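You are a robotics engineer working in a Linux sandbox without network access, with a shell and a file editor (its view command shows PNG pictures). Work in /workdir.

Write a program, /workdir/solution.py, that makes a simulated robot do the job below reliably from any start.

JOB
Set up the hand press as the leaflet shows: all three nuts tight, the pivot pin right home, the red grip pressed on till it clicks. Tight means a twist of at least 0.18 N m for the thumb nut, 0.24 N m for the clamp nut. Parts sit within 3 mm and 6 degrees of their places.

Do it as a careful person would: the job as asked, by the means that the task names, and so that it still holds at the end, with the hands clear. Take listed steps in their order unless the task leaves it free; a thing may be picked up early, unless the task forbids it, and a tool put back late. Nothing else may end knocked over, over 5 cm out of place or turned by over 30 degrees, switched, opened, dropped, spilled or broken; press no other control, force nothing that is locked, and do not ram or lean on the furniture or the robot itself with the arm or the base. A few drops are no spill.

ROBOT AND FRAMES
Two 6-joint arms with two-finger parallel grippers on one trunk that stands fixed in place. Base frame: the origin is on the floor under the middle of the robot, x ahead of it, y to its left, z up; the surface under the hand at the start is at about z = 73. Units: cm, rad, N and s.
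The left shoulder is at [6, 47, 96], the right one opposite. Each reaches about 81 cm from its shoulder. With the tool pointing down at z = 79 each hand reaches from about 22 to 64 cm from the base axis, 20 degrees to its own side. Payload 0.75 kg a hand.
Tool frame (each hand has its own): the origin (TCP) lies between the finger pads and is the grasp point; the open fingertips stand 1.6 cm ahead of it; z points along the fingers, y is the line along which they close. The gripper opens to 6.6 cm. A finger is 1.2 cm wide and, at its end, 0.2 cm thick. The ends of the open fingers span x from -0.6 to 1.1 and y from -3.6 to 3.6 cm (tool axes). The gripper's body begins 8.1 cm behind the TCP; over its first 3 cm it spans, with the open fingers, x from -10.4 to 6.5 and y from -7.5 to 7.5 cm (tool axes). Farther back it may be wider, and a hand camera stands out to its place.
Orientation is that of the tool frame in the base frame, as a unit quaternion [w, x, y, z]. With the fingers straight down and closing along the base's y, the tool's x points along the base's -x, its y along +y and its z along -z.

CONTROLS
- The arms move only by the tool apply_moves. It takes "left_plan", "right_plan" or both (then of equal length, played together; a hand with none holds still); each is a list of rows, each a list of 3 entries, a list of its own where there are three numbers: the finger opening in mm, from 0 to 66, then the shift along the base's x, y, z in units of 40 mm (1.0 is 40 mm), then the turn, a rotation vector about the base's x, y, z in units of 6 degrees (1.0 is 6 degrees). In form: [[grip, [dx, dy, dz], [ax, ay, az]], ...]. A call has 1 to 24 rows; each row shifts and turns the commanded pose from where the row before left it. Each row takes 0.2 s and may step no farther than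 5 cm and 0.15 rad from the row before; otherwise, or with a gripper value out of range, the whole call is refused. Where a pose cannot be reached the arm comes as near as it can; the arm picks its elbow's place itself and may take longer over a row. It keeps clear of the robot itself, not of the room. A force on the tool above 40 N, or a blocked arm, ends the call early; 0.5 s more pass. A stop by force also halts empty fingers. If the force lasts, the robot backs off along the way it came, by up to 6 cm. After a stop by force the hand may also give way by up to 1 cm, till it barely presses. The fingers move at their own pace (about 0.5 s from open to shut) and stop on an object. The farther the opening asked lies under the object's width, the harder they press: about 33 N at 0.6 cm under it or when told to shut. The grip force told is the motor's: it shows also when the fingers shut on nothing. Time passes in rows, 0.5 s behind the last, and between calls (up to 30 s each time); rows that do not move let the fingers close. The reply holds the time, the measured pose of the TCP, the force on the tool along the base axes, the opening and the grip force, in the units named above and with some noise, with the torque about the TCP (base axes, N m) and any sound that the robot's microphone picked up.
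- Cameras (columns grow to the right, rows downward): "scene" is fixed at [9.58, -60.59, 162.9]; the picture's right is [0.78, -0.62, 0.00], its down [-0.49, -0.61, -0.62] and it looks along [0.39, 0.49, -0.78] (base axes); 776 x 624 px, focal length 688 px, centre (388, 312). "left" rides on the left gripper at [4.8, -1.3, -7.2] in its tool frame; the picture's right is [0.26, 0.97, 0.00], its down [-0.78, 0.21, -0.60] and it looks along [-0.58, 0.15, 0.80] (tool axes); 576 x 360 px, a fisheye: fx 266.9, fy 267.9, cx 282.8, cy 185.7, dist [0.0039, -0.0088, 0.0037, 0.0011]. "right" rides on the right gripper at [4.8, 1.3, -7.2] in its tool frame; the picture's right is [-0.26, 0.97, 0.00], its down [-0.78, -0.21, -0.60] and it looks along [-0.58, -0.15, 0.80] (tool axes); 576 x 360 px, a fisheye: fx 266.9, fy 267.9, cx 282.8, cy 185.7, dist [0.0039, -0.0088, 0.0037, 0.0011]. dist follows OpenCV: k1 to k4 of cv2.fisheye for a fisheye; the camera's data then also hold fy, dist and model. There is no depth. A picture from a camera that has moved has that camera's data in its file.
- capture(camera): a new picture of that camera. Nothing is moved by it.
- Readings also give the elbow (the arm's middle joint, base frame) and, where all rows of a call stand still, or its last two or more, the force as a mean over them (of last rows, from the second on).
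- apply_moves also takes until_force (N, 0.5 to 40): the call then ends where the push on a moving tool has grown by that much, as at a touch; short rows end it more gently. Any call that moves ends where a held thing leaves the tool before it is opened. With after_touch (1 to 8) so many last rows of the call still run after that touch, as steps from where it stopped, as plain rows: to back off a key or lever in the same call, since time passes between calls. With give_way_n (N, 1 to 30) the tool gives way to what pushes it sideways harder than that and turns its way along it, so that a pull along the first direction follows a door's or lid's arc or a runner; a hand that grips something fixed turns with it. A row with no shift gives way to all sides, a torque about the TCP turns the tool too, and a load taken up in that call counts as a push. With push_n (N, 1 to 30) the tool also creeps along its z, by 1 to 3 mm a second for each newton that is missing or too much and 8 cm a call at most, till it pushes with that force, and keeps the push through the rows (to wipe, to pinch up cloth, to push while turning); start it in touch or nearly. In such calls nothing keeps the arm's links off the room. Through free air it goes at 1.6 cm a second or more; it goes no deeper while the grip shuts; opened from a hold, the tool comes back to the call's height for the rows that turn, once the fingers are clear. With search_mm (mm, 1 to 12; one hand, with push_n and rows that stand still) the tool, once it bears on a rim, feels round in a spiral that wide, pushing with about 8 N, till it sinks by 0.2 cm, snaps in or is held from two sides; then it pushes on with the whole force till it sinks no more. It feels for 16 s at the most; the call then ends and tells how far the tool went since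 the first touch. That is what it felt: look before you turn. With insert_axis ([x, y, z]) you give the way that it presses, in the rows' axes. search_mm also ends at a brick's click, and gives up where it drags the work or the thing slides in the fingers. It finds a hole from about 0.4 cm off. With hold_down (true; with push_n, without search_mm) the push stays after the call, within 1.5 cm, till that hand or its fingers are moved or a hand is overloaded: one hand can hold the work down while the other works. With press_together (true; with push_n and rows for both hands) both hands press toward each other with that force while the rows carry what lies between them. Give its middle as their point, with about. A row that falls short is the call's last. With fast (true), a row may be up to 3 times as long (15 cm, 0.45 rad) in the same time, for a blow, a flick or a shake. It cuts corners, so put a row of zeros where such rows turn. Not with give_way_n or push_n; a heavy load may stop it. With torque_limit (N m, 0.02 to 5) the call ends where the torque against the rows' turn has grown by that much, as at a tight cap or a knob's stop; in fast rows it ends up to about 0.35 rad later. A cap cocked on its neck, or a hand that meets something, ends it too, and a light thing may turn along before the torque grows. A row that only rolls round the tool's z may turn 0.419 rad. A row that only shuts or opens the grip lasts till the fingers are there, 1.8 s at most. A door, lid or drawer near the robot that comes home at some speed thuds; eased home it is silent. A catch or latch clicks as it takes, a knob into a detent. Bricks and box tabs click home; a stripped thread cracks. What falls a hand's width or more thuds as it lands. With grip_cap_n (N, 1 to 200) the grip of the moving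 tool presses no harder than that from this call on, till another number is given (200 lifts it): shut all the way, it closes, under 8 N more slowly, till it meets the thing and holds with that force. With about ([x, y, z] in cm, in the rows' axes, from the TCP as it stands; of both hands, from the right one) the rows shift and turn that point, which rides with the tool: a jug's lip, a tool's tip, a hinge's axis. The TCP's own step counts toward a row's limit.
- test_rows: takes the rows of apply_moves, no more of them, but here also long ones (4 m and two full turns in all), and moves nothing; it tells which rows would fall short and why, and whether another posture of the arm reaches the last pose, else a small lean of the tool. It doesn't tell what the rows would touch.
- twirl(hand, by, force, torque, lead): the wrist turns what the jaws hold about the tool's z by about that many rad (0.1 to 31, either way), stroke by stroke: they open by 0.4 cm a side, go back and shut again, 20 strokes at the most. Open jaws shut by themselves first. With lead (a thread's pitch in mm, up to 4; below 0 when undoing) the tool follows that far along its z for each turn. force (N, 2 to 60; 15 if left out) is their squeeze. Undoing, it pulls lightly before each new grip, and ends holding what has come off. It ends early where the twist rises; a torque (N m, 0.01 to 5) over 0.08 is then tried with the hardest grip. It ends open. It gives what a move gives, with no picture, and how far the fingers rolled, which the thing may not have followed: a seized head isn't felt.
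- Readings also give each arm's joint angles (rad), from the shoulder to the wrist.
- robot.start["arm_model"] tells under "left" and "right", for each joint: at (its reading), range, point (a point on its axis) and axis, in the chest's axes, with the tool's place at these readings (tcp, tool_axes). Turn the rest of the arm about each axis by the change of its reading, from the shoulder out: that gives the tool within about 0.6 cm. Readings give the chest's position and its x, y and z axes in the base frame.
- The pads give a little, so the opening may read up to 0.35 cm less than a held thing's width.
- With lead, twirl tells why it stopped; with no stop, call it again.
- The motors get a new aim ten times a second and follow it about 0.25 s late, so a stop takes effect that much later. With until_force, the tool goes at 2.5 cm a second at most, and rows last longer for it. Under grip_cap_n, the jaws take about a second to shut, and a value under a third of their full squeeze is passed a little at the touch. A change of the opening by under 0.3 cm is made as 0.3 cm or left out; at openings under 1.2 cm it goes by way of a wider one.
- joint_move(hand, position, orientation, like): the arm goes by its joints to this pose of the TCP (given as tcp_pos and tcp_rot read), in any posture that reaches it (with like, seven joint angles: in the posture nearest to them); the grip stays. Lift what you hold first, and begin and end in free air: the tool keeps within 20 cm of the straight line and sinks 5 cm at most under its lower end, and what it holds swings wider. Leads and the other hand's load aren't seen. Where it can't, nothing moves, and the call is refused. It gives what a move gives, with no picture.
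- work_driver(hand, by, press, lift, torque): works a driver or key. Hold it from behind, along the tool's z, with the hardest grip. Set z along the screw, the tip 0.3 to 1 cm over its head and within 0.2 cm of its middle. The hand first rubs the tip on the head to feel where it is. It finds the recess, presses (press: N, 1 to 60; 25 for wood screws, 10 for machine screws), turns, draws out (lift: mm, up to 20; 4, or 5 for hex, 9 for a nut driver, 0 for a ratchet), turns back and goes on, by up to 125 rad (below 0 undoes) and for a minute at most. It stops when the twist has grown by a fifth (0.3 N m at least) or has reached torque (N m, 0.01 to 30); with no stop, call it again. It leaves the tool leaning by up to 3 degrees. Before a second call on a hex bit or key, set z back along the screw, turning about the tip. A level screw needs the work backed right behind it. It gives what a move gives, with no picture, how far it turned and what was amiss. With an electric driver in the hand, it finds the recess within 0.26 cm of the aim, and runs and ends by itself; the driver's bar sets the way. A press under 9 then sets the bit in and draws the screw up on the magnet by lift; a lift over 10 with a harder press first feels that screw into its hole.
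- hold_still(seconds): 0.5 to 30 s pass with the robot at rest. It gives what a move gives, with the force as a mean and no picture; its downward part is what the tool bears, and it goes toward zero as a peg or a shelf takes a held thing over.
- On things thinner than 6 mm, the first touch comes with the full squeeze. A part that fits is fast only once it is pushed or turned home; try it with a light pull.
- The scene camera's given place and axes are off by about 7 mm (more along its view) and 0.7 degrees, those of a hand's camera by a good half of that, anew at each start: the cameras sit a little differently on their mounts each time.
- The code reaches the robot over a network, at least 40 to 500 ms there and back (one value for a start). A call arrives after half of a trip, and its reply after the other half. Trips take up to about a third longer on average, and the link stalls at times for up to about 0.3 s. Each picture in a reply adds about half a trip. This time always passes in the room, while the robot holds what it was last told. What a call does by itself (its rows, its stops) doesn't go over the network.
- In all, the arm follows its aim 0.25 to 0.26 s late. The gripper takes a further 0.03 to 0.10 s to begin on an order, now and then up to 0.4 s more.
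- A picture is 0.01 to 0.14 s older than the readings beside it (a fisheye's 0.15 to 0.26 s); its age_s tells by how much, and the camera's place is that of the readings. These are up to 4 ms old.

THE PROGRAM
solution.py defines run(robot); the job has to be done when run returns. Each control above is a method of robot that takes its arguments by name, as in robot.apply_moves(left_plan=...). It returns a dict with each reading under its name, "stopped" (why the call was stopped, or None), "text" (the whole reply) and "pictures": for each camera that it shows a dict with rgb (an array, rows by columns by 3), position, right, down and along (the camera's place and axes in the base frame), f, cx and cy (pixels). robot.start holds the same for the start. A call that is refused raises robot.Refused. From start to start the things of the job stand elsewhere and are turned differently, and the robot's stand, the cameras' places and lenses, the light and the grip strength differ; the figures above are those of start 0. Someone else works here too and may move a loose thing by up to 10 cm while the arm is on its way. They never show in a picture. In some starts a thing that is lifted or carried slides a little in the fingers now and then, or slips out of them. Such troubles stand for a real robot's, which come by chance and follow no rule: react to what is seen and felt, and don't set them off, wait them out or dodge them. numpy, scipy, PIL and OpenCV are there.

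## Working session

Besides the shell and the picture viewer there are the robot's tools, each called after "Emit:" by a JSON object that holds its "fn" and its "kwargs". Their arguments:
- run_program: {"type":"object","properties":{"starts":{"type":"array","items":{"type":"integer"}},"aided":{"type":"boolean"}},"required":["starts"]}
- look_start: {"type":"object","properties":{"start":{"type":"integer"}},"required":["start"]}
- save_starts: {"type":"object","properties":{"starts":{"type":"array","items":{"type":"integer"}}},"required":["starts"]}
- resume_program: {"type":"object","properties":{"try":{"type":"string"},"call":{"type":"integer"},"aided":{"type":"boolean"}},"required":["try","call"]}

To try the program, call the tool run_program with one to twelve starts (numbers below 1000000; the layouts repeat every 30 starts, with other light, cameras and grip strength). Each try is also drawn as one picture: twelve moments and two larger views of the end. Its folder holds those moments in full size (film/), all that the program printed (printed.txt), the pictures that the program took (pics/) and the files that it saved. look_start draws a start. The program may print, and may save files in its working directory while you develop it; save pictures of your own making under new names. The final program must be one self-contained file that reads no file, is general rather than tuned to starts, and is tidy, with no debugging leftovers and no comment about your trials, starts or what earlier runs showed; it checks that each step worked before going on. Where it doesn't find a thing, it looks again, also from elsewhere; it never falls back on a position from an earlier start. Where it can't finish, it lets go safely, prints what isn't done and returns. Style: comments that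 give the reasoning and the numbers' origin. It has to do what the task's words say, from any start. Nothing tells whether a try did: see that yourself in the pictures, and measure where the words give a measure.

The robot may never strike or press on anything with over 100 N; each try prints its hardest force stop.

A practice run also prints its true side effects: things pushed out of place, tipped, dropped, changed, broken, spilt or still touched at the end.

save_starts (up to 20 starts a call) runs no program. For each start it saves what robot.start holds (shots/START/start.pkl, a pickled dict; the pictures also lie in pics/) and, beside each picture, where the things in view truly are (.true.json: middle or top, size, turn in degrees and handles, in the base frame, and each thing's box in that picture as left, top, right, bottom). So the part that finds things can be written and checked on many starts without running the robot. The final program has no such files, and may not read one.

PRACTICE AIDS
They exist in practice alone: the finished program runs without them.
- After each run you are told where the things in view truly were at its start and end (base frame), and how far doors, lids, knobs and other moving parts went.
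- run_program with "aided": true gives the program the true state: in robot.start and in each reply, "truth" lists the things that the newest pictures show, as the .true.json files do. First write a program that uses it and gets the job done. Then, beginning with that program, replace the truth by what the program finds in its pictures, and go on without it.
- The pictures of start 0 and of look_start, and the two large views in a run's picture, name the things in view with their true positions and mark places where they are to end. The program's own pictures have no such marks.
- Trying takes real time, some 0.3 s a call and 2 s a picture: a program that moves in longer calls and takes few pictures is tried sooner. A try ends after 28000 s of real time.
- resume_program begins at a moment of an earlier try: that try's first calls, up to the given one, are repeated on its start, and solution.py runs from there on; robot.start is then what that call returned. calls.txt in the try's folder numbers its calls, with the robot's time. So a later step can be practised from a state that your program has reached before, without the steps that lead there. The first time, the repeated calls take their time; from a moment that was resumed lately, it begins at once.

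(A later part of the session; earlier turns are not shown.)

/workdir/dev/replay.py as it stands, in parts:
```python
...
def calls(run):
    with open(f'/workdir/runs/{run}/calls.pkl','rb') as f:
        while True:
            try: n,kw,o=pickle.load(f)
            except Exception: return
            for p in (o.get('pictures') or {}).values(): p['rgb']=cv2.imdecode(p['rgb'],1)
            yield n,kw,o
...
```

View /workdir/runs/018_start0/film.png

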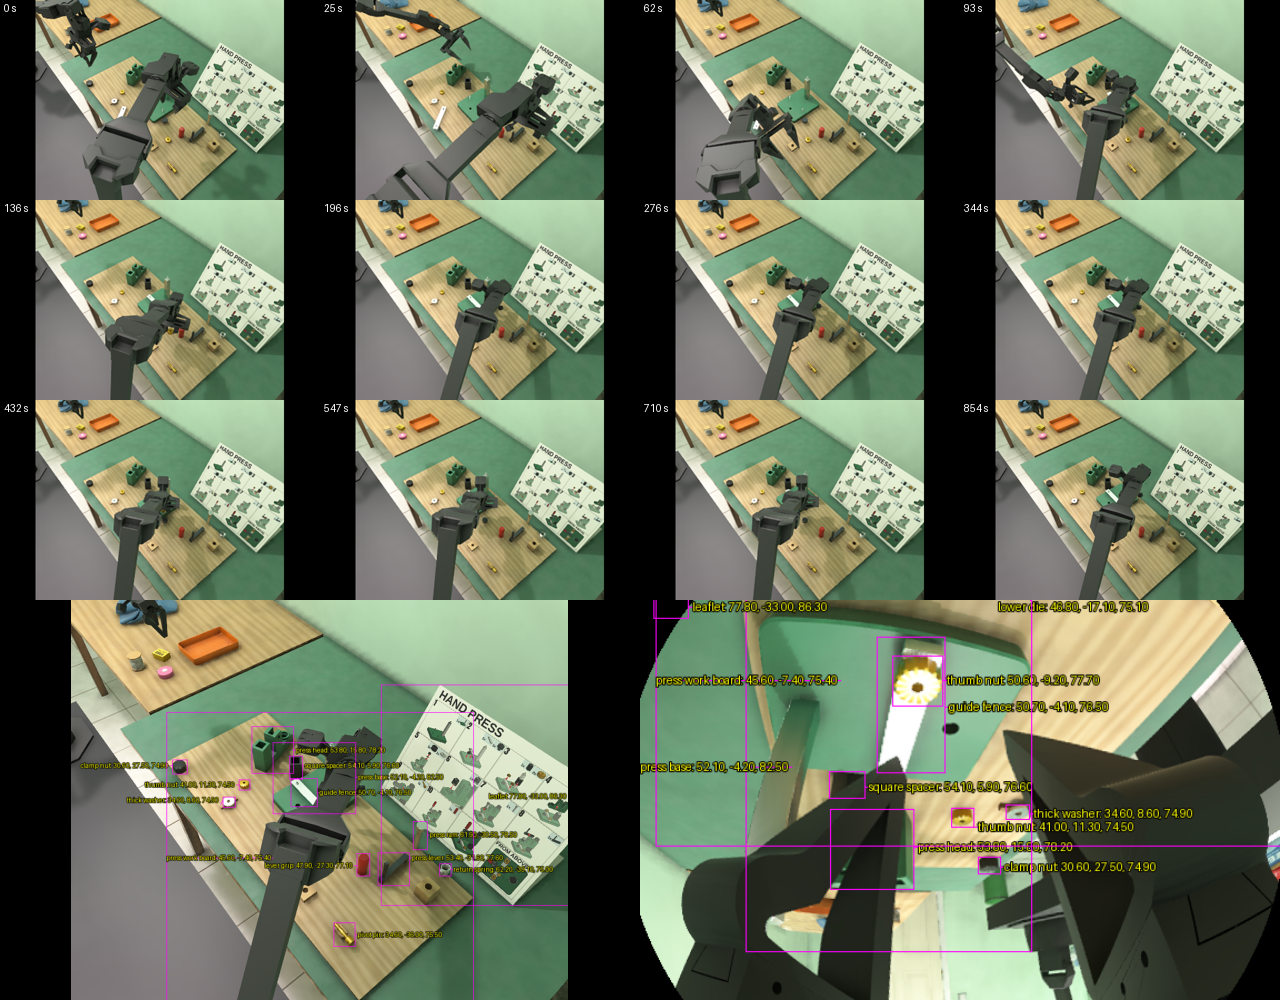

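```bash
cd /workdir && cat > lg <<'E'
#!/bin/bash
sed 's/  */ /g; s/\[ /[/g; s/ \]/]/g; s/np.float64//g; s/\(\.[0-9][0-9]\)[0-9]*/\1/g; s/stopped in row \([0-9]*\) ([a-z]* hand)/@\1/; s/; the commanded pose is now the measured one//; s/array//g; s/ *|* *stops so far: [0-9]*, the hardest at [0-9]* N//; s/it sank and bears again, or is held from two sides/SANK/; s/the [a-z]* tool went since the first touch/went/' "$@" | grep -v 'TEXT [0-9]*$'
E
./py - <<'E'
from replay import *
for i,(n,kw,o) in enumerate(calls('018_start0')):
    if o.get('truth') and i>45:
        T={t['name']:t for t in o['truth'] if t['name']!='thumb nut' or t['centre'][1]<0}
        print(i,[(T[k]['centre'],T[k]['yaw']) for k in('press base','thumb nut','press work board') if k in T])
E
./lg runs/018_start0/log.txt | grep ' turn ' | sed 's/lag.*\]//' | cut -c1-170 | sed -n '14,40p'
```

```text
46 [([50.5, -7.5, 82.5], -90.0), ([41.6, -25.5, 74.5], 13.0), ([45.5, -7.5, 75.4], -90.0)]
47 [([50.5, -7.5, 82.5], -90.0), ([41.6, -25.5, 74.5], 13.0), ([45.5, -7.5, 75.4], -90.0)]
48 [([50.5, -7.5, 82.5], -90.0), ([41.6, -25.5, 74.5], 13.0), ([45.5, -7.5, 75.4], -90.0)]
49 [([50.5, -7.5, 82.5], -90.0), ([41.6, -25.5, 74.5], 13.0), ([45.5, -7.5, 75.4], -90.0)]
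50 [([50.5, -7.5, 82.5], -90.0), ([41.6, -25.5, 74.5], 13.0), ([45.5, -7.5, 75.4], -90.0)]
51 [([50.5, -7.5, 82.5], -90.0), ([41.6, -25.5, 74.5], 14.0), ([45.5, -7.5, 75.4], -90.0)]
52 [([50.5, -7.5, 82.5], -90.0), ([41.6, -25.5, 74.5], 14.0), ([45.5, -7.5, 75.4], -90.0)]
53 [([50.5, -7.5, 82.5], -90.0), ([41.6, -25.5, 74.5], 14.0), ([45.5, -7.5, 75.4], -90.0)]
54 [([50.5, -7.5, 82.5], -90.0), ([41.6, -25.5, 74.5], 14.0), ([45.5, -7.5, 75.4], -90.0)]
55 [([50.5, -7.5, 82.5], -90.0), ([41.6, -25.5, 74.5], 14.0), ([45.5, -7.5, 75.4], -90.0)]
56 [([50.5, -7.5, 82.5], -90.0), ([41.6, -25.5, 74.5], 14.0), ([45.5, -7.5, 75.4], -90.0)]
57 [([50.5, -7.5, 82.5], -90.0), ([41.6, -25.5, 74.5], 14.0), ([45.5, -7.5, 75.4], -90.0)]
58 [([50.5, -7.5, 82.5], -90.0), ([41.6, -25.5, 74.5], 14.0), ([45.5, -7.5, 75.4], -90.0)]
59 [([50.5, -7.5, 82.5], -90.0), ([41.6, -25.5, 74.5], 14.0), ([45.5, -7.5, 75.4], -90.0)]
60 [([50.5, -7.5, 82.5], -90.0), ([42.5, -25.8, 81.3], 13.0), ([45.5, -7.5, 75.4], -90.0)]
61 [([50.5, -7.5, 82.5], -90.0), ([49.6, -12.2, 85.8], 74.0), ([45.5, -7.5, 75.4], -90.0)]
62 [([50.5, -7.5, 82.5], -90.0), ([49.5, -12.2, 80.3], 74.0), ([45.5, -7.5, 75.4], -90.0)]
63 [([50.5, -7.5, 82.5], -90.0), ([49.4, -12.2, 80.1], 74.0), ([45.5, -7.5, 75.4], -90.0)]
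64 [([50.5, -7.5, 82.5], -90.0), ([49.4, -12.2, 80.0], 74.0), ([45.5, -7.5, 75.4], -90.0)]
65 [([50.5, -7.5, 82.5], -90.0), ([49.4, -12.2, 80.0], 74.0), ([45.5, -7.5, 75.4], -90.0)]
66 [([50.5, -7.5, 82.5], -90.0), ([49.4, -12.2, 80.0], 74.0), ([45.5, -7.5, 75.4], -90.0)]
67 [([50.5, -7.5, 82.5], -90.0), ([49.3, -12.2, 79.9], 74.0), ([45.5, -7.5, 75.4], -90.0)]
68 [([50.5, -7.5, 82.5], -90.0), ([49.3, -12.2, 79.9], 74.0), ([45.5, -7.5, 75.4], -90.0)]
69 [([50.5, -7.5, 82.5], -90.0), ([49.4, -12.3, 79.8], 75.0), ([45.5, -7.5, 75.4], -90.0)]
70 [([50.5, -7.5, 82.5], -90.0), ([49.2, -12.6, 79.1], 75.0), ([45.5, -7.5, 75.4], -90.0)]
71 [([50.5, -7.5, 82.5], -90.0), ([49.2, -12.6, 78.9], 75.0), ([45.5, -7.5, 75.4], -90.0)]
72 [([50.4, -7.7, 82.5], -90.0), ([48.9, -12.7, 78.3], 78.0), ([45.5, -7.5, 75.4], -90.0)]
73 [([50.4, -7.7, 82.5], -90.0), ([48.9, -12.7, 78.3], 78.0), ([45.5, -7.5, 75.4], -90.0)]
74 [([50.4, -7.7, 82.5], -90.0), ([48.9, -12.7, 78.3], 55.0), ([45.5, -7.5, 75.4], -90.0)]
75 [([50.4, -7.7, 82.5], -90.0), ([48.9, -12.7, 78.3], 55.0), ([45.5, -7.5, 75.4], -90.0)]
76 [([50.4, -7.7, 82.5], -90.0), ([48.9, -12.7, 78.3], 55.0), ([45.5, -7.5, 75.4], -90.0)]
77 [([50.4, -7.7, 82.5], -90.0), ([48.9, -12.7, 78.3], 55.0), ([45.5, -7.5, 75.4], -90.0)]
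78 [([50.4, -7.7, 82.5], -90.0), ([48.9, -12.7, 78.3], 55.0), ([45.5, -7.5, 75.4], -90.0)]
79 [([50.4, -7.7, 82.5], -90.0), ([48.9, -12.7, 78.3], 55.0), ([45.5, -7.5, 75.4], -90.0)]
80 [([50.4, -7.7, 82.5], -90.0), ([48.9, -12.7, 78.3], 55.0), ([45.5, -7.5, 75.4], -90.0)]
81 [([50.4, -7.7, 82.5], -90.0), ([48.9, -12.7, 78.3], 55.0), ([45.5, -7.5, 75.4], -90.0)]
82 [([50.4, -7.7, 82.5], -90.0), ([49.0, -12.7, 78.3], 52.0), ([45.5, -7.5, 75.4], -90.0)]
83 [([50.4, -7.7, 82.5], -90.0), ([49.0, -12.7, 78.3], -83.0), ([45.5, -7.5, 75.4], -90.0)]
84 [([50.4, -7.7, 82.5], -90.0), ([49.0, -12.7, 78.3], -83.0), ([45.5, -7.5, 75.4], -90.0)]
85 [([50.4, -7.7, 82.5], -90.0), ([49.0, -12.7, 78.3], -83.0), ([45.5, -7.5, 75.4], -90.0)]
86 [([50.4, -7.7, 82.5], -90.0), ([49.0, -12.7, 78.3], -83.0), ([45.5, -7.5, 75.4], -90.0)]
87 [([50.4, -7.7, 82.5], -90.0), ([49.0, -12.7, 78.3], -83.0), ([45.5, -7.5, 75.4], -90.0)]
88 [([50.4, -7.7, 82.5], -90.0), ([49.0, -12.7, 78.3], -83.0), ([45.5, -7.5, 75.4], -90.0)]
89 [([50.5, -7.6, 82.5], -90.0), ([49.0, -12.6, 78.3], 144.0), ([45.5, -7.5, 75.4], -90.0)]
90 [([50.5, -7.6, 82.5], -90.0), ([49.0, -12.6, 78.3], 143.0), ([45.5, -7.5, 75.4], -90.0)]
91 [([50.5, -7.6, 82.5], -90.0), ([49.0, -12.6, 78.3], 144.0), ([45.5, -7.5, 75.4], -90.0)]
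92 [([50.5, -7.6, 82.5], -90.0), ([49.0, -12.6, 78.3], 144.0), ([45.5, -7.5, 75.4], -90.0)]
93 [([50.5, -7.6, 82.5], -90.0), ([49.1, -12.6, 78.3], 144.0), ([45.5, -7.5, 75.4], -90.0)]
94 [([50.5, -7.6, 82.5], -90.0), ([49.1, -12.6, 78.2], 13.0), ([45.5, -7.5, 75.4], -90.0)]
95 [([50.5, -7.6, 82.5], -90.0), ([49.1, -12.6, 78.2], 13.0), ([45.5, -7.5, 75.4], -90.0)]
96 [([50.5, -7.6, 82.5], -90.0), ([49.1, -12.6, 78.2], 13.0), ([45.5, -7.5, 75.4], -90.0)]
97 [([50.5, -7.6, 82.5], -90.0), ([49.1, -12.6, 78.2], 13.0), ([45.5, -7.5, 75.4], -90.0)]
98 [([50.4, -7.7, 82.5], -90.0), ([49.0, -12.7, 78.2], 13.0), ([45.5, -7.5, 75.4], -90.0)]
99 [([50.4, -7.7, 82.5], -90.0), ([49.0, -12.6, 78.2], -120.0), ([45.5, -7.5, 75.4], -90.0)]
100 [([50.4, -7.7, 82.5], -90.0), ([49.0, -12.6, 78.2], -120.0), ([45.5, -7.5, 75.4], -90.0)]
101 [([50.4, -7.7, 82.5], -90.0), ([49.0, -12.6, 78.2], -120.0), ([45.5, -7.5, 75.4], -90.0)]
102 [([50.4, -7.7, 82.5], -90.0), ([49.0, -12.6, 78.2], -118.0), ([45.5, -7.5, 75.4], -90.0)]
103 [([50.4, -7.7, 82.5], -90.0), ([49.0, -12.6, 78.2], -118.0), ([45.5, -7.5, 75.4], -90.0)]
104 [([50.4, -7.7, 82.5], -90.0), ([49.0, -12.7, 78.2], -119.0), ([45.5, -7.5, 75.4], -90.0)]
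105 [([50.4, -7.7, 82.5], -90.0), ([49.0, -12.6, 78.2], 108.0), ([45.5, -7.5, 75.4], -90.0)]
106 [([50.4, -7.7, 82.5], -90.0), ([49.0, -12.6, 78.2], 108.0), ([45.5, -7.5, 75.4], -90.0)]
107 [([50.4, -7.7, 82.5], -90.0), ([49.0, -12.6, 78.2], 108.0), ([45.5, -7.5, 75.4], -90.0)]
108 [([50.4, -7.7, 82.5], -90.0), ([49.0, -12.6, 78.2], 108.0), ([45.5, -7.5, 75.4], -90.0)]
109 [([50.4, -7.7, 82.5], -90.0), ([49.0, -12.6, 78.2], 108.0), ([45.5, -7.5, 75.4], -90.0)]
110 [([50.4, -7.6, 82.5], -90.0), ([49.0, -12.6, 78.1], -16.0), ([45.5, -7.5, 75.4], -90.0)]
111 [([50.4, -7.6, 82.5], -90.0), ([49.0, -12.6, 78.1], -16.0), ([45.5, -7.5, 75.4], -90.0)]
112 [([50.4, -7.6, 82.5], -90.0), ([49.0, -12.6, 78.1], -15.0), ([45.5, -7.5, 75.4], -90.0)]
113 [([50.4, -7.6, 82.5], -90.0), ([49.0, -12.6, 78.1], -15.0), ([45.5, -7.5, 75.4], -90.0)]
114 [([50.5, -7.6, 82.5], -90.0), ([49.0, -12.6, 78.1], -17.0), ([45.5, -7.5, 75.4], -90.0)]
115 [([50.5, -7.6, 82.5], -90.0), ([49.0, -12.6, 78.1], -151.0), ([45.5, -7.5, 75.4], -90.0)]
116 [([50.5, -7.6, 82.5], -90.0), ([49.0, -12.6, 78.1], -151.0), ([45.5, -7.5, 75.4], -90.0)]
117 [([50.5, -7.6, 82.5], -90.0), ([49.0, -12.6, 78.1], -151.0), ([45.5, -7.5, 75.4], -90.0)]
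118 [([50.5, -7.6, 82.5], -90.0), ([49.0, -12.6, 78.1], -150.0), ([45.5, -7.5, 75.4], -90.0)]
119 [([50.5, -7.6, 82.5], -90.0), ([49.0, -12.6, 78.1], -150.0), ([45.5, -7.5, 75.4], -90.0)]
120 [([50.5, -7.6, 82.5], -90.0), ([49.0, -12.6, 78.1], -150.0), ([45.5, -7.5, 75.4], -90.0)]
121 [([50.5, -7.6, 82.5], -90.0), ([49.0, -12.6, 78.1], 138.0), ([45.5, -7.5, 75.4], -90.0)]
122 [([50.5, -7.6, 82.5], -90.0), ([49.0, -12.6, 78.0], 78.0), ([45.5, -7.5, 75.4], -90.0)]
123 [([50.5, -7.6, 82.5], -90.0), ([49.0, -12.6, 78.0], 78.0), ([45.5, -7.5, 75.4], -90.0)]
124 [([50.5, -7.6, 82.5], -90.0), ([49.0, -12.6, 78.0], 78.0), ([45.5, -7.5, 75.4], -90.0)]
125 [([50.5, -7.6, 82.5], -90.0), ([49.0, -12.6, 78.0], 78.0), ([45.5, -7.5, 75.4], -90.0)]
126 [([50.4, -7.6, 82.5], -90.0), ([49.0, -12.6, 78.0], 78.0), ([45.5, -7.5, 75.4], -90.0)]
127 [([50.4, -7.6, 82.5], -90.0), ([49.0, -12.6, 78.0], 9.0), ([45.5, -7.5, 75.4], -90.0)]
128 [([50.4, -7.6, 82.5], -90.0), ([49.0, -12.6, 78.0], -51.0), ([45.5, -7.5, 75.4], -90.0)]
129 [([50.4, -7.6, 82.5], -90.0), ([49.0, -12.6, 78.0], -51.0), ([45.5, -7.5, 75.4], -90.0)]
130 [([50.4, -7.6, 82.5], -90.0), ([49.0, -12.6, 78.0], -49.0), ([45.5, -7.5, 75.4], -90.0)]
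131 [([50.4, -7.6, 82.5], -90.0), ([49.0, -12.6, 78.0], -49.0), ([45.5, -7.5, 75.4], -90.0)]
132 [([50.4, -7.6, 82.5], -90.0), ([49.0, -12.6, 78.0], -49.0), ([45.5, -7.5, 75.4], -90.0)]
133 [([50.5, -7.6, 82.5], -90.0), ([49.0, -12.6, 78.0], -123.0), ([45.5, -7.5, 75.4], -90.0)]
134 [([50.5, -7.6, 82.5], -90.0), ([49.0, -12.6, 78.0], 170.0), ([45.5, -7.4, 75.4], -90.0)]
135 [([50.5, -7.6, 82.5], -90.0), ([49.0, -12.6, 78.0], 170.0), ([45.6, -7.4, 75.4], -90.0)]
136 [([50.5, -7.6, 82.5], -90.0), ([49.0, -12.6, 78.0], 170.0), ([45.6, -7.4, 75.4], -90.0)]
137 [([50.5, -7.6, 82.5], -90.0), ([49.0, -12.6, 78.0], 170.0), ([45.6, -7.4, 75.4], -90.0)]
138 [([50.5, -7.6, 82.5], -90.0), ([49.0, -12.6, 78.0], 170.0), ([45.6, -7.4, 75.4], -90.0)]
139 [([50.5, -7.6, 82.5], -90.0), ([49.0, -12.6, 78.0], 170.0), ([45.6, -7.4, 75.4], -90.0)]
140 [([50.5, -7.6, 82.5], -90.0), ([49.0, -12.6, 77.9], 98.0), ([45.6, -7.4, 75.4], -90.0)]
141 [([50.5, -7.6, 82.5], -90.0), ([49.0, -12.6, 77.9], 37.0), ([45.6, -7.4, 75.4], -90.0)]
142 [([50.5, -7.6, 82.5], -90.0), ([49.0, -12.6, 77.9], 37.0), ([45.6, -7.4, 75.4], -90.0)]
143 [([50.5, -7.6, 82.5], -90.0), ([49.0, -12.6, 77.9], 37.0), ([45.6, -7.4, 75.4], -90.0)]
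144 [([50.5, -7.6, 82.5], -90.0), ([49.0, -12.6, 77.9], 37.0), ([45.6, -7.4, 75.4], -90.0)]
145 [([50.5, -7.6, 82.5], -90.0), ([49.0, -12.6, 77.9], 37.0), ([45.6, -7.4, 75.4], -90.0)]
146 [([50.5, -7.6, 82.5], -90.0), ([49.0, -12.6, 77.9], -27.0), ([45.6, -7.4, 75.4], -90.0)]
147 [([50.5, -7.6, 82.5], -90.0), ([49.0, -12.6, 77.9], -87.0), ([45.6, -7.4, 75.4], -90.0)]
148 [([50.5, -7.6, 82.5], -90.0), ([49.0, -12.6, 77.9], -87.0), ([45.6, -7.4, 75.4], -90.0)]
149 [([50.5, -7.6, 82.5], -90.0), ([49.0, -12.6, 77.9], -87.0), ([45.6, -7.4, 75.4], -90.0)]
150 [([50.5, -7.6, 82.5], -90.0), ([49.0, -12.6, 77.9], -87.0), ([45.6, -7.4, 75.4], -90.0)]
151 [([50.5, -7.6, 82.5], -90.0), ([49.0, -12.6, 77.9], -87.0), ([45.6, -7.4, 75.4], -90.0)]
152 [([50.5, -7.6, 82.5], -90.0), ([49.0, -12.6, 77.9], -161.0), ([45.6, -7.4, 75.4], -90.0)]
153 [([50.5, -7.6, 82.5], -90.0), ([49.0, -12.6, 77.9], 134.0), ([45.6, -7.4, 75.4], -90.0)]
154 [([50.5, -7.6, 82.5], -90.0), ([49.0, -12.6, 77.9], 134.0), ([45.6, -7.4, 75.4], -90.0)]
155 [([50.5, -7.6, 82.5], -90.0), ([49.0, -12.6, 77.9], 134.0), ([45.6, -7.4, 75.4], -90.0)]
156 [([50.5, -7.6, 82.5], -90.0), ([49.0, -12.6, 77.9], 134.0), ([45.6, -7.4, 75.4], -90.0)]
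157 [([50.5, -7.6, 82.5], -90.0), ([49.0, -12.6, 77.9], 134.0), ([45.6, -7.4, 75.4], -90.0)]
158 [([50.5, -7.6, 82.5], -91.0), ([49.0, -12.6, 77.9], 133.0), ([45.6, -7.4, 75.4], -90.0)]
159 [([50.5, -7.6, 82.5], -91.0), ([49.0, -12.6, 77.8], 61.0), ([45.6, -7.4, 75.4], -90.0)]
160 [([50.5, -7.6, 82.5], -91.0), ([49.0, -12.6, 77.8], 0.0), ([45.6, -7.4, 75.4], -90.0)]
161 [([50.5, -7.6, 82.5], -91.0), ([49.0, -12.6, 77.8], -1.0), ([45.6, -7.4, 75.4], -90.0)]
162 [([50.5, -7.6, 82.5], -91.0), ([49.0, -12.6, 77.8], 0.0), ([45.6, -7.4, 75.4], -90.0)]
163 [([50.5, -7.6, 82.5], -91.0), ([49.0, -12.6, 77.8], 0.0), ([45.6, -7.4, 75.4], -90.0)]
164 [([50.5, -7.6, 82.5], -91.0), ([49.0, -12.6, 77.8], 0.0), ([45.6, -7.4, 75.4], -90.0)]
165 [([50.5, -7.6, 82.5], -91.0), ([49.0, -12.6, 77.8], -62.0), ([45.6, -7.4, 75.4], -90.0)]
166 [([50.5, -7.6, 82.5], -91.0), ([49.1, -12.5, 77.8], -122.0), ([45.6, -7.4, 75.4], -90.0)]
167 [([50.5, -7.6, 82.5], -90.0), ([49.1, -12.5, 77.8], -122.0), ([45.6, -7.4, 75.4], -90.0)]
168 [([50.5, -7.6, 82.5], -90.0), ([49.1, -12.5, 77.8], -122.0), ([45.6, -7.4, 75.4], -90.0)]
169 [([50.5, -7.6, 82.5], -90.0), ([49.1, -12.5, 77.8], -122.0), ([45.6, -7.4, 75.4], -90.0)]
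170 [([50.5, -7.6, 82.5], -91.0), ([49.0, -12.6, 77.8], -123.0), ([45.6, -7.4, 75.4], -90.0)]
171 [([50.5, -7.6, 82.5], -91.0), ([49.0, -12.6, 77.8], 164.0), ([45.6, -7.4, 75.4], -90.0)]
172 [([50.5, -7.6, 82.5], -91.0), ([49.0, -12.5, 77.8], 102.0), ([45.6, -7.4, 75.4], -90.0)]
173 [([50.5, -7.6, 82.5], -91.0), ([49.0, -12.5, 77.8], 101.0), ([45.6, -7.4, 75.4], -90.0)]
174 [([50.5, -7.6, 82.5], -91.0), ([49.0, -12.5, 77.8], 101.0), ([45.6, -7.4, 75.4], -90.0)]
175 [([50.5, -7.6, 82.5], -91.0), ([49.0, -12.5, 77.8], 101.0), ([45.6, -7.4, 75.4], -90.0)]
176 [([50.5, -7.6, 82.5], -91.0), ([49.0, -12.5, 77.8], 101.0), ([45.6, -7.4, 75.4], -90.0)]
177 [([50.5, -7.6, 82.5], -91.0), ([49.0, -12.5, 77.8], 101.0), ([45.6, -7.4, 75.4], -90.0)]
178 [([50.5, -7.6, 82.5], -91.0), ([49.0, -12.5, 77.7], 58.0), ([45.6, -7.4, 75.4], -90.0)]
179 [([50.0, -7.7, 82.5], -93.0), ([48.3, -12.6, 77.7], 54.0), ([45.6, -7.4, 75.4], -90.0)]
180 [([50.0, -7.7, 82.5], -93.0), ([48.3, -12.6, 77.7], 54.0), ([45.6, -7.4, 75.4], -90.0)]
181 [([50.0, -7.7, 82.5], -93.0), ([48.3, -12.6, 77.7], 54.0), ([45.6, -7.4, 75.4], -90.0)]
182 [([50.0, -7.7, 82.5], -93.0), ([48.3, -12.6, 77.7], 54.0), ([45.6, -7.4, 75.4], -90.0)]
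183 [([50.0, -7.7, 82.5], -93.0), ([48.3, -12.6, 77.7], 54.0), ([45.6, -7.4, 75.4], -90.0)]
184 [([50.0, -7.7, 82.5], -93.0), ([48.3, -12.6, 77.7], 54.0), ([45.6, -7.4, 75.4], -90.0)]
185 [([50.0, -7.7, 82.5], -93.0), ([48.3, -12.6, 77.7], 54.0), ([45.6, -7.4, 75.4], -90.0)]
186 [([50.0, -7.7, 82.5], -93.0), ([48.3, -12.6, 77.7], 54.0), ([45.6, -7.4, 75.4], -90.0)]
187 [([50.0, -7.7, 82.5], -93.0), ([48.3, -12.6, 77.7], 54.0), ([45.6, -7.4, 75.4], -90.0)]
188 [([50.1, -7.6, 82.5], -93.0), ([48.4, -12.5, 77.7], 54.0), ([45.6, -7.4, 75.4], -90.0)]
189 [([50.1, -7.6, 82.5], -93.0), ([48.4, -12.5, 77.7], 54.0), ([45.6, -7.4, 75.4], -90.0)]
190 [([50.1, -7.6, 82.5], -93.0), ([48.4, -12.5, 77.7], 54.0), ([45.6, -7.4, 75.4], -90.0)]
191 [([50.2, -7.5, 82.5], -92.0), ([48.6, -12.4, 77.7], 55.0), ([45.6, -7.4, 75.4], -90.0)]
192 [([50.2, -7.5, 82.5], -92.0), ([48.6, -12.4, 77.7], 54.0), ([45.6, -7.4, 75.4], -90.0)]
193 [([50.2, -7.5, 82.5], -92.0), ([48.6, -12.4, 77.7], 54.0), ([45.6, -7.4, 75.4], -90.0)]
194 [([50.2, -7.5, 82.5], -92.0), ([48.6, -12.4, 77.7], 54.0), ([45.6, -7.4, 75.4], -90.0)]
195 [([50.2, -7.5, 82.5], -92.0), ([48.6, -12.4, 77.7], 54.0), ([45.6, -7.4, 75.4], -90.0)]
196 [([50.2, -7.5, 82.5], -92.0), ([48.6, -12.4, 77.7], 54.0), ([45.6, -7.4, 75.4], -90.0)]
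197 [([50.2, -7.5, 82.5], -92.0), ([48.6, -12.4, 77.7], 54.0), ([45.6, -7.4, 75.4], -90.0)]
198 [([50.3, -7.4, 82.5], -92.0), ([48.7, -12.4, 77.7], 54.0), ([45.6, -7.4, 75.4], -90.0)]
199 [([50.7, -7.1, 82.5], -91.0), ([49.2, -12.1, 77.7], 55.0), ([45.6, -7.4, 75.4], -90.0)]
200 [([51.2, -6.7, 82.5], -90.0), ([49.8, -11.7, 77.7], 56.0), ([45.6, -7.4, 75.4], -90.0)]
201 [([51.2, -6.7, 82.5], -90.0), ([49.8, -11.7, 77.7], 56.0), ([45.6, -7.4, 75.4], -90.0)]
202 [([51.2, -6.7, 82.5], -90.0), ([49.8, -11.7, 77.7], 56.0), ([45.6, -7.4, 75.4], -90.0)]
203 [([51.2, -6.7, 82.5], -90.0), ([49.8, -11.7, 77.7], 56.0), ([45.6, -7.4, 75.4], -90.0)]
204 [([51.2, -6.7, 82.5], -90.0), ([49.8, -11.7, 77.7], 56.0), ([45.6, -7.4, 75.4], -90.0)]
205 [([51.0, -6.8, 82.5], -91.0), ([49.5, -11.8, 77.7], 55.0), ([45.6, -7.4, 75.4], -90.0)]
206 [([51.0, -6.8, 82.5], -91.0), ([49.5, -11.8, 77.7], 55.0), ([45.6, -7.4, 75.4], -90.0)]
207 [([51.0, -6.8, 82.5], -91.0), ([49.5, -11.8, 77.7], 55.0), ([45.6, -7.4, 75.4], -90.0)]
208 [([51.6, -5.0, 82.5], -92.0), ([50.1, -10.0, 77.7], 54.0), ([45.6, -7.4, 75.4], -90.0)]
209 [([51.6, -5.0, 82.5], -92.0), ([50.1, -10.0, 77.7], 54.0), ([45.6, -7.4, 75.4], -90.0)]
210 [([51.6, -5.0, 82.5], -92.0), ([50.1, -10.0, 77.7], 54.0), ([45.6, -7.4, 75.4], -90.0)]
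211 [([51.6, -5.0, 82.5], -92.0), ([50.1, -10.0, 77.7], 54.0), ([45.6, -7.4, 75.4], -90.0)]
212 [([51.6, -5.0, 82.5], -92.0), ([50.1, -10.0, 77.7], 54.0), ([45.6, -7.4, 75.4], -90.0)]
213 [([51.6, -5.0, 82.5], -92.0), ([50.1, -10.0, 77.7], 54.0), ([45.6, -7.4, 75.4], -90.0)]
214 [([51.9, -4.4, 82.5], -91.0), ([50.4, -9.4, 77.7], 55.0), ([45.6, -7.4, 75.4], -90.0)]
215 [([51.9, -4.4, 82.5], -91.0), ([50.4, -9.4, 77.7], 55.0), ([45.6, -7.4, 75.4], -90.0)]
216 [([51.9, -4.4, 82.5], -91.0), ([50.4, -9.4, 77.7], 55.0), ([45.6, -7.4, 75.4], -90.0)]
217 [([51.9, -4.4, 82.5], -91.0), ([50.4, -9.4, 77.7], 55.0), ([45.6, -7.4, 75.4], -90.0)]
218 [([51.9, -4.4, 82.5], -91.0), ([50.4, -9.4, 77.7], 55.0), ([45.6, -7.4, 75.4], -90.0)]
219 [([51.9, -4.4, 82.5], -91.0), ([50.4, -9.4, 77.7], 55.0), ([45.6, -7.4, 75.4], -90.0)]
220 [([51.9, -4.4, 82.5], -91.0), ([50.4, -9.4, 77.7], 55.0), ([45.6, -7.4, 75.4], -90.0)]
221 [([52.0, -4.4, 82.5], -91.0), ([50.5, -9.4, 77.7], 55.0), ([45.6, -7.4, 75.4], -90.0)]
222 [([52.0, -4.4, 82.5], -91.0), ([50.5, -9.3, 77.7], 55.0), ([45.6, -7.4, 75.4], -90.0)]
223 [([52.0, -4.4, 82.5], -91.0), ([50.5, -9.3, 77.7], 55.0), ([45.6, -7.4, 75.4], -90.0)]
224 [([52.0, -4.4, 82.5], -91.0), ([50.5, -9.3, 77.7], 55.0), ([45.6, -7.4, 75.4], -90.0)]
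225 [([52.0, -4.4, 82.5], -91.0), ([50.5, -9.3, 77.7], 55.0), ([45.6, -7.4, 75.4], -90.0)]
226 [([52.0, -4.4, 82.5], -91.0), ([50.5, -9.3, 77.7], 55.0), ([45.6, -7.4, 75.4], -90.0)]
227 [([52.0, -4.4, 82.5], -91.0), ([50.5, -9.3, 77.7], 55.0), ([45.6, -7.4, 75.4], -90.0)]
228 [([52.0, -4.4, 82.5], -91.0), ([50.5, -9.3, 77.7], 55.0), ([45.6, -7.4, 75.4], -90.0)]
229 [([52.0, -4.4, 82.5], -91.0), ([50.5, -9.3, 77.7], 55.0), ([45.6, -7.4, 75.4], -90.0)]
230 [([52.0, -4.4, 82.5], -91.0), ([50.5, -9.3, 77.7], 55.0), ([45.6, -7.4, 75.4], -90.0)]
231 [([52.0, -4.4, 82.5], -91.0), ([50.5, -9.3, 77.7], 55.0), ([45.6, -7.4, 75.4], -90.0)]
232 [([52.0, -4.4, 82.5], -91.0), ([50.5, -9.3, 77.7], 55.0), ([45.6, -7.4, 75.4], -90.0)]
233 [([52.0, -4.3, 82.5], -91.0), ([50.5, -9.3, 77.7], 55.0), ([45.6, -7.4, 75.4], -90.0)]
234 [([52.0, -4.3, 82.5], -91.0), ([50.5, -9.3, 77.7], 55.0), ([45.6, -7.4, 75.4], -90.0)]
235 [([52.0, -4.3, 82.5], -91.0), ([50.5, -9.3, 77.7], 55.0), ([45.6, -7.4, 75.4], -90.0)]
236 [([52.0, -4.3, 82.5], -91.0), ([50.5, -9.3, 77.7], 55.0), ([45.6, -7.4, 75.4], -90.0)]
237 [([52.0, -4.3, 82.5], -91.0), ([50.5, -9.3, 77.7], 55.0), ([45.6, -7.4, 75.4], -90.0)]
238 [([52.0, -4.3, 82.5], -91.0), ([50.5, -9.3, 77.7], 55.0), ([45.6, -7.4, 75.4], -90.0)]
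239 [([52.0, -4.3, 82.5], -91.0), ([50.5, -9.3, 77.7], 55.0), ([45.6, -7.4, 75.4], -90.0)]
240 [([52.0, -4.3, 82.5], -91.0), ([50.5, -9.3, 77.7], 55.0), ([45.6, -7.4, 75.4], -90.0)]
241 [([52.0, -4.3, 82.5], -91.0), ([50.5, -9.3, 77.7], 55.0), ([45.6, -7.4, 75.4], -90.0)]
242 [([52.0, -4.3, 82.5], -91.0), ([50.5, -9.3, 77.7], 55.0), ([45.6, -7.4, 75.4], -90.0)]
243 [([52.0, -4.3, 82.5], -91.0), ([50.5, -9.3, 77.7], 55.0), ([45.6, -7.4, 75.4], -90.0)]
244 [([52.0, -4.3, 82.5], -91.0), ([50.5, -9.3, 77.7], 55.0), ([45.6, -7.4, 75.4], -90.0)]
245 [([52.0, -4.3, 82.5], -91.0), ([50.5, -9.3, 77.7], 55.0), ([45.6, -7.4, 75.4], -90.0)]
246 [([52.0, -4.3, 82.5], -91.0), ([50.5, -9.3, 77.7], 55.0), ([45.6, -7.4, 75.4], -90.0)]
247 [([52.0, -4.3, 82.5], -91.0), ([50.5, -9.3, 77.7], 55.0), ([45.6, -7.4, 75.4], -90.0)]
248 [([52.0, -4.3, 82.5], -91.0), ([50.5, -9.3, 77.7], 55.0), ([45.6, -7.4, 75.4], -90.0)]
249 [([52.0, -4.3, 82.5], -91.0), ([50.5, -9.3, 77.7], 55.0), ([45.6, -7.4, 75.4], -90.0)]
250 [([52.0, -4.3, 82.5], -91.0), ([50.5, -9.3, 77.7], 55.0), ([45.6, -7.4, 75.4], -90.0)]
251 [([52.0, -4.3, 82.5], -91.0), ([50.5, -9.3, 77.7], 55.0), ([45.6, -7.4, 75.4], -90.0)]
252 [([52.0, -4.3, 82.5], -91.0), ([50.5, -9.3, 77.7], 55.0), ([45.6, -7.4, 75.4], -90.0)]
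253 [([52.0, -4.3, 82.5], -91.0), ([50.5, -9.3, 77.7], 55.0), ([45.6, -7.4, 75.4], -90.0)]
254 [([52.0, -4.3, 82.5], -91.0), ([50.5, -9.3, 77.7], 55.0), ([45.6, -7.4, 75.4], -90.0)]
255 [([52.0, -4.3, 82.5], -91.0), ([50.5, -9.3, 77.7], 55.0), ([45.6, -7.4, 75.4], -90.0)]
256 [([52.0, -4.3, 82.5], -91.0), ([50.5, -9.3, 77.7], 55.0), ([45.6, -7.4, 75.4], -90.0)]
257 [([52.0, -4.3, 82.5], -91.0), ([50.5, -9.3, 77.7], 55.0), ([45.6, -7.4, 75.4], -90.0)]
258 [([52.0, -4.3, 82.5], -91.0), ([50.5, -9.3, 77.7], 55.0), ([45.6, -7.4, 75.4], -90.0)]
259 [([52.0, -4.3, 82.5], -91.0), ([50.5, -9.2, 77.7], 55.0), ([45.6, -7.4, 75.4], -90.0)]
260 [([52.0, -4.3, 82.5], -91.0), ([50.5, -9.2, 77.7], 55.0), ([45.6, -7.4, 75.4], -90.0)]
261 [([52.0, -4.3, 82.5], -91.0), ([50.5, -9.2, 77.7], 55.0), ([45.6, -7.4, 75.4], -90.0)]
262 [([52.0, -4.3, 82.5], -91.0), ([50.5, -9.2, 77.7], 55.0), ([45.6, -7.4, 75.4], -90.0)]
263 [([52.0, -4.3, 82.5], -91.0), ([50.5, -9.2, 77.7], 55.0), ([45.6, -7.4, 75.4], -90.0)]
264 [([52.0, -4.3, 82.5], -91.0), ([50.5, -9.2, 77.7], 55.0), ([45.6, -7.4, 75.4], -90.0)]
265 [([52.0, -4.3, 82.5], -91.0), ([50.5, -9.2, 77.7], 55.0), ([45.6, -7.4, 75.4], -90.0)]
266 [([52.0, -4.3, 82.5], -91.0), ([50.5, -9.2, 77.7], 55.0), ([45.6, -7.4, 75.4], -90.0)]
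267 [([52.0, -4.3, 82.5], -91.0), ([50.5, -9.2, 77.7], 55.0), ([45.6, -7.4, 75.4], -90.0)]
268 [([52.0, -4.3, 82.5], -91.0), ([50.5, -9.2, 77.7], 55.0), ([45.6, -7.4, 75.4], -90.0)]
269 [([52.0, -4.3, 82.5], -91.0), ([50.5, -9.2, 77.7], 55.0), ([45.6, -7.4, 75.4], -90.0)]
270 [([52.0, -4.3, 82.5], -91.0), ([50.5, -9.2, 77.7], 55.0), ([45.6, -7.4, 75.4], -90.0)]
271 [([52.0, -4.3, 82.5], -91.0), ([50.5, -9.2, 77.7], 55.0), ([45.6, -7.4, 75.4], -90.0)]
272 [([52.0, -4.3, 82.5], -91.0), ([50.5, -9.2, 77.7], 55.0), ([45.6, -7.4, 75.4], -90.0)]
273 [([52.0, -4.3, 82.5], -91.0), ([50.5, -9.2, 77.7], 55.0), ([45.6, -7.4, 75.4], -90.0)]
274 [([52.0, -4.3, 82.5], -91.0), ([50.5, -9.2, 77.7], 55.0), ([45.6, -7.4, 75.4], -90.0)]
275 [([52.0, -4.3, 82.5], -91.0), ([50.5, -9.2, 77.7], 55.0), ([45.6, -7.4, 75.4], -90.0)]
276 [([52.0, -4.3, 82.5], -91.0), ([50.5, -9.2, 77.7], 55.0), ([45.6, -7.4, 75.4], -90.0)]
277 [([52.0, -4.3, 82.5], -91.0), ([50.5, -9.2, 77.7], 55.0), ([45.6, -7.4, 75.4], -90.0)]
278 [([52.0, -4.3, 82.5], -91.0), ([50.5, -9.2, 77.7], 55.0), ([45.6, -7.4, 75.4], -90.0)]
279 [([52.0, -4.3, 82.5], -91.0), ([50.5, -9.2, 77.7], 55.0), ([45.6, -7.4, 75.4], -90.0)]
280 [([52.0, -4.3, 82.5], -91.0), ([50.5, -9.2, 77.7], 55.0), ([45.6, -7.4, 75.4], -90.0)]
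281 [([52.0, -4.3, 82.5], -91.0), ([50.5, -9.2, 77.7], 55.0), ([45.6, -7.4, 75.4], -90.0)]
282 [([52.0, -4.3, 82.5], -91.0), ([50.5, -9.2, 77.7], 55.0), ([45.6, -7.4, 75.4], -90.0)]
283 [([52.0, -4.3, 82.5], -91.0), ([50.5, -9.2, 77.7], 55.0), ([45.6, -7.4, 75.4], -90.0)]
284 [([52.0, -4.3, 82.5], -91.0), ([50.5, -9.2, 77.7], 55.0), ([45.6, -7.4, 75.4], -90.0)]
285 [([52.0, -4.3, 82.5], -91.0), ([50.5, -9.2, 77.7], 55.0), ([45.6, -7.4, 75.4], -90.0)]
286 [([52.0, -4.3, 82.5], -91.0), ([50.5, -9.2, 77.7], 55.0), ([45.6, -7.4, 75.4], -90.0)]
287 [([52.0, -4.3, 82.5], -91.0), ([50.5, -9.2, 77.7], 55.0), ([45.6, -7.4, 75.4], -90.0)]
288 [([52.0, -4.3, 82.5], -91.0), ([50.5, -9.2, 77.7], 55.0), ([45.6, -7.4, 75.4], -90.0)]
289 [([52.0, -4.3, 82.5], -91.0), ([50.5, -9.2, 77.7], 55.0), ([45.6, -7.4, 75.4], -90.0)]
290 [([52.0, -4.3, 82.5], -91.0), ([50.6, -9.2, 77.7], 55.0), ([45.6, -7.4, 75.4], -90.0)]
291 [([52.0, -4.3, 82.5], -91.0), ([50.6, -9.2, 77.7], 55.0), ([45.6, -7.4, 75.4], -90.0)]
292 [([52.0, -4.3, 82.5], -91.0), ([50.6, -9.2, 77.7], 55.0), ([45.6, -7.4, 75.4], -90.0)]
293 [([52.0, -4.3, 82.5], -91.0), ([50.6, -9.2, 77.7], 55.0), ([45.6, -7.4, 75.4], -90.0)]
294 [([52.0, -4.3, 82.5], -91.0), ([50.6, -9.2, 77.7], 55.0), ([45.6, -7.4, 75.4], -90.0)]
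295 [([52.0, -4.3, 82.5], -91.0), ([50.6, -9.2, 77.7], 55.0), ([45.6, -7.4, 75.4], -90.0)]
296 [([52.0, -4.3, 82.5], -91.0), ([50.6, -9.2, 77.7], 55.0), ([45.6, -7.4, 75.4], -90.0)]
297 [([52.0, -4.3, 82.5], -91.0), ([50.6, -9.2, 77.7], 55.0), ([45.6, -7.4, 75.4], -90.0)]
298 [([52.0, -4.3, 82.5], -91.0), ([50.6, -9.2, 77.7], 55.0), ([45.6, -7.4, 75.4], -90.0)]
299 [([52.0, -4.3, 82.5], -91.0), ([50.6, -9.2, 77.7], 55.0), ([45.6, -7.4, 75.4], -90.0)]
300 [([52.0, -4.3, 82.5], -91.0), ([50.6, -9.2, 77.7], 55.0), ([45.6, -7.4, 75.4], -90.0)]
301 [([52.0, -4.3, 82.5], -91.0), ([50.6, -9.2, 77.7], 55.0), ([45.6, -7.4, 75.4], -90.0)]
302 [([52.0, -4.3, 82.5], -91.0), ([50.6, -9.2, 77.7], 55.0), ([45.6, -7.4, 75.4], -90.0)]
303 [([52.0, -4.3, 82.5], -91.0), ([50.6, -9.2, 77.7], 55.0), ([45.6, -7.4, 75.4], -90.0)]
304 [([52.0, -4.3, 82.5], -91.0), ([50.6, -9.2, 77.7], 55.0), ([45.6, -7.4, 75.4], -90.0)]
305 [([52.0, -4.3, 82.5], -91.0), ([50.6, -9.2, 77.7], 55.0), ([45.6, -7.4, 75.4], -90.0)]
306 [([52.0, -4.3, 82.5], -91.0), ([50.6, -9.2, 77.7], 55.0), ([45.6, -7.4, 75.4], -90.0)]
307 [([52.0, -4.3, 82.5], -91.0), ([50.6, -9.2, 77.7], 55.0), ([45.6, -7.4, 75.4], -90.0)]
308 [([52.0, -4.3, 82.5], -91.0), ([50.6, -9.2, 77.7], 55.0), ([45.6, -7.4, 75.4], -90.0)]
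309 [([52.0, -4.3, 82.5], -91.0), ([50.6, -9.2, 77.7], 55.0), ([45.6, -7.4, 75.4], -90.0)]
310 [([52.0, -4.3, 82.5], -91.0), ([50.6, -9.2, 77.7], 55.0), ([45.6, -7.4, 75.4], -90.0)]
311 [([52.0, -4.3, 82.5], -91.0), ([50.6, -9.2, 77.7], 55.0), ([45.6, -7.4, 75.4], -90.0)]
312 [([52.0, -4.3, 82.5], -91.0), ([50.6, -9.2, 77.7], 55.0), ([45.6, -7.4, 75.4], -90.0)]
313 [([52.0, -4.3, 82.5], -91.0), ([50.6, -9.2, 77.7], 55.0), ([45.6, -7.4, 75.4], -90.0)]
314 [([52.0, -4.3, 82.5], -91.0), ([50.6, -9.2, 77.7], 55.0), ([45.6, -7.4, 75.4], -90.0)]
315 [([52.0, -4.3, 82.5], -91.0), ([50.6, -9.2, 77.7], 55.0), ([45.6, -7.4, 75.4], -90.0)]
316 [([52.1, -4.2, 82.5], -91.0), ([50.6, -9.2, 77.7], 55.0), ([45.6, -7.4, 75.4], -90.0)]
317 [([52.1, -4.2, 82.5], -91.0), ([50.6, -9.2, 77.7], 55.0), ([45.6, -7.4, 75.4], -90.0)]
318 [([52.1, -4.2, 82.5], -91.0), ([50.6, -9.2, 77.7], 55.0), ([45.6, -7.4, 75.4], -90.0)]
319 [([52.1, -4.2, 82.5], -91.0), ([50.6, -9.2, 77.7], 55.0), ([45.6, -7.4, 75.4], -90.0)]
320 [([52.1, -4.2, 82.5], -91.0), ([50.6, -9.2, 77.7], 55.0), ([45.6, -7.4, 75.4], -90.0)]
321 [([52.1, -4.2, 82.5], -91.0), ([50.6, -9.2, 77.7], 55.0), ([45.6, -7.4, 75.4], -90.0)]
322 [([52.1, -4.2, 82.5], -91.0), ([50.6, -9.2, 77.7], 55.0), ([45.6, -7.4, 75.4], -90.0)]
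323 [([52.1, -4.2, 82.5], -91.0), ([50.6, -9.2, 77.7], 55.0), ([45.6, -7.4, 75.4], -90.0)]
324 [([52.1, -4.2, 82.5], -91.0), ([50.6, -9.2, 77.7], 55.0), ([45.6, -7.4, 75.4], -90.0)]
325 [([52.1, -4.2, 82.5], -91.0), ([50.6, -9.2, 77.7], 55.0), ([45.6, -7.4, 75.4], -90.0)]
326 [([52.1, -4.2, 82.5], -91.0), ([50.6, -9.2, 77.7], 55.0), ([45.6, -7.4, 75.4], -90.0)]
327 [([52.1, -4.2, 82.5], -91.0), ([50.6, -9.2, 77.7], 55.0), ([45.6, -7.4, 75.4], -90.0)]
328 [([52.1, -4.2, 82.5], -91.0), ([50.6, -9.2, 77.7], 55.0), ([45.6, -7.4, 75.4], -90.0)]
329 [([52.1, -4.2, 82.5], -91.0), ([50.6, -9.2, 77.7], 55.0), ([45.6, -7.4, 75.4], -90.0)]
330 [([52.1, -4.2, 82.5], -91.0), ([50.6, -9.2, 77.7], 55.0), ([45.6, -7.4, 75.4], -90.0)]
331 [([52.1, -4.2, 82.5], -91.0), ([50.6, -9.2, 77.7], 55.0), ([45.6, -7.4, 75.4], -90.0)]
 160 419 turn r err [-0.07 -1.89 -0.63 0.01 -0.28 -1.34] F [-13.6 -15.2 3.3] T [0.15 0.12 0.06] w 2.42 33.1  
 166 436 turn r err [-0.25 -2.1 -0.43 0.11 0.14 0.59] F [-15.7 -17.8 6.2] T [0.17 0.2 0.1] w 2.34 32.5  
 172 452 turn r err [-0.17 -2.21 -0.28 0.37 -0.02 -1.42] F [-10.9 -13.3 2.9] T [0.08 0.13 0.04] w 2.38 32.7  
 179 470 turn r err [0.34 -3.49 -1.21 11.57 -3.86 4.75] F [1.8 1.5 0.8] T [-0.03 0.1 -0.11] w 0.0 26.8  @13: the held thing left the tool
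 187 487 turn r err [1.02 -0.89 3.23 -3.07 0.65 10.17] F [-13.6 -15.9 10.4] T [0.13 0.03 0.08] w 0.0 24.8  
 193 503 turn r err [0.9 -0.17 3.08 -4.74 1.01 3.11] F [-8.6 -11. 3.] T [0.18 -0.06 0.12] w 2.4 33.2  
 200 519 turn r err [0.94 0.34 39.75 -8.95 -3.87 0.92] F [3.3 4.9 0.5] T [-0.24 0.16 0.] w 0.0 26.2  @8: the held thing left the tool
 207 534 turn r err [-1.31 -2.28 2.07 1.53 -5.76 6.38] F [-10.8 -18.4 11.] T [0.12 -0.02 0.16] w 0.0 23.5  
 213 551 turn r err [-0.31 -1.79 3.22 -6.95 8.4 2.74] F [-8.3 -9. 2.6] T [0.21 -0.03 0.02] w 0.0 25.8  
 220 567 turn r err [-0.32 -1.92 2.62 -4.11 5.5 3.15] F [-6.7 -8.8 3.1] T [0.12 0.02 0.04] w 0.0 25.9  
 226 584 turn r err [0.08 -2.18 2.85 -3.07 5.04 4.25] F [-8.7 -8. 1.7] T [0.22 -0.04 0.04] w 0.0 26.1  
 232 600 turn r err [-0.21 -2.27 3.01 -2.54 5.42 6.48] F [-8.1 -9. 1.9] T [0.19 -0.02 0.03] w 0.0 25.5  
 239 616 turn r err [-0.37 -2.14 2.74 -2.72 4.93 4.17] F [-8.7 -8.8 3.1] T [0.16 -0.03 0.04] w 0.0 26.4  
 245 632 turn r err [-0.22 -2.05 3.12 -2.13 5.6 4.56] F [-8.7 -8.9 2.9] T [0.1 -0.08 0.14] w 0.0 26.3  
 251 648 turn r err [0.05 -1.83 3.06 -2.43 5.36 4.64] F [-7.8 -9.8 2.1] T [0.18 -0.04 0.04] w 0.0 25.6  
 258 665 turn r err [-0. -2.41 3.06 -1.87 6.14 6.88] F [-8.3 -9.3 2.6] T [0.22 0. 0.05] w 0.0 25.8  
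 264 681 turn r err [-0.08 -2.29 2.92 -1.34 5.81 7.18] F [-8.4 -9. 2.4] T [0.19 -0.02 0.04] w 0.0 25.5  
 270 697 turn r err [0.14 -2.56 2.85 -1.26 6.53 9.1] F [-8.4 -10.3 2.6] T [0.23 -0.04 0.03] w 0.0 25.9  
 277 714 turn r err [0.01 -2.3 3.05 -2.25 6.61 7.68] F [-7.8 -8.5 2.7] T [0.24 -0.05 0.05] w 0.0 26.1  
 283 730 turn r err [-0.31 -2.05 2.97 -1.8 6.17 7.28] F [-7.4 -10.1 3.3] T [0.21 -0.04 0.04] w 0.0 25.8  
 289 746 turn r err [-0.47 -1.92 2.7 -2.27 5.17 5.57] F [-7.8 -9.5 2.8] T [0.18 -0.01 0.06] w 0.0 26.3  
 296 763 turn r err [-0.07 -2.08 2.9 -1.69 6.64 9.79] F [-8.4 -9.9 3.3] T [0.18 0. 0.04] w 0.0 26.3  
 302 779 turn r err [-0.39 -2.38 3.2 -0.93 6.81 7.7] F [-7.8 -9. 3.] T [0.16 -0.03 0.11] w 0.0 25.7  
 308 795 turn r err [0.12 -2.21 3.07 -0.64 6.47 8.18] F [-7.9 -10.4 2.3] T [0.15 -0.1 0.09] w 0.0 26.4  
 315 812 turn r err [-0.02 -2.19 2.69 -1.02 5.69 6.48] F [-8.4 -9.7 3.2] T [0.17 -0.02 0.07] w 0.0 26.3  
 321 828 turn r err [-0.25 -2.28 3.1 -0.61 6.28 8.9] F [-8.8 -10.9 3.1] T [0.19 -0.05 0.04] w 0.0 25.9  
 327 844 turn r err [0.01 -2.2 3.04 -0.82 7.26 8.89] F [-8.7 -8.8 1.8] T [0.19 -0.03 0.08] w 0.0 25.0  
```

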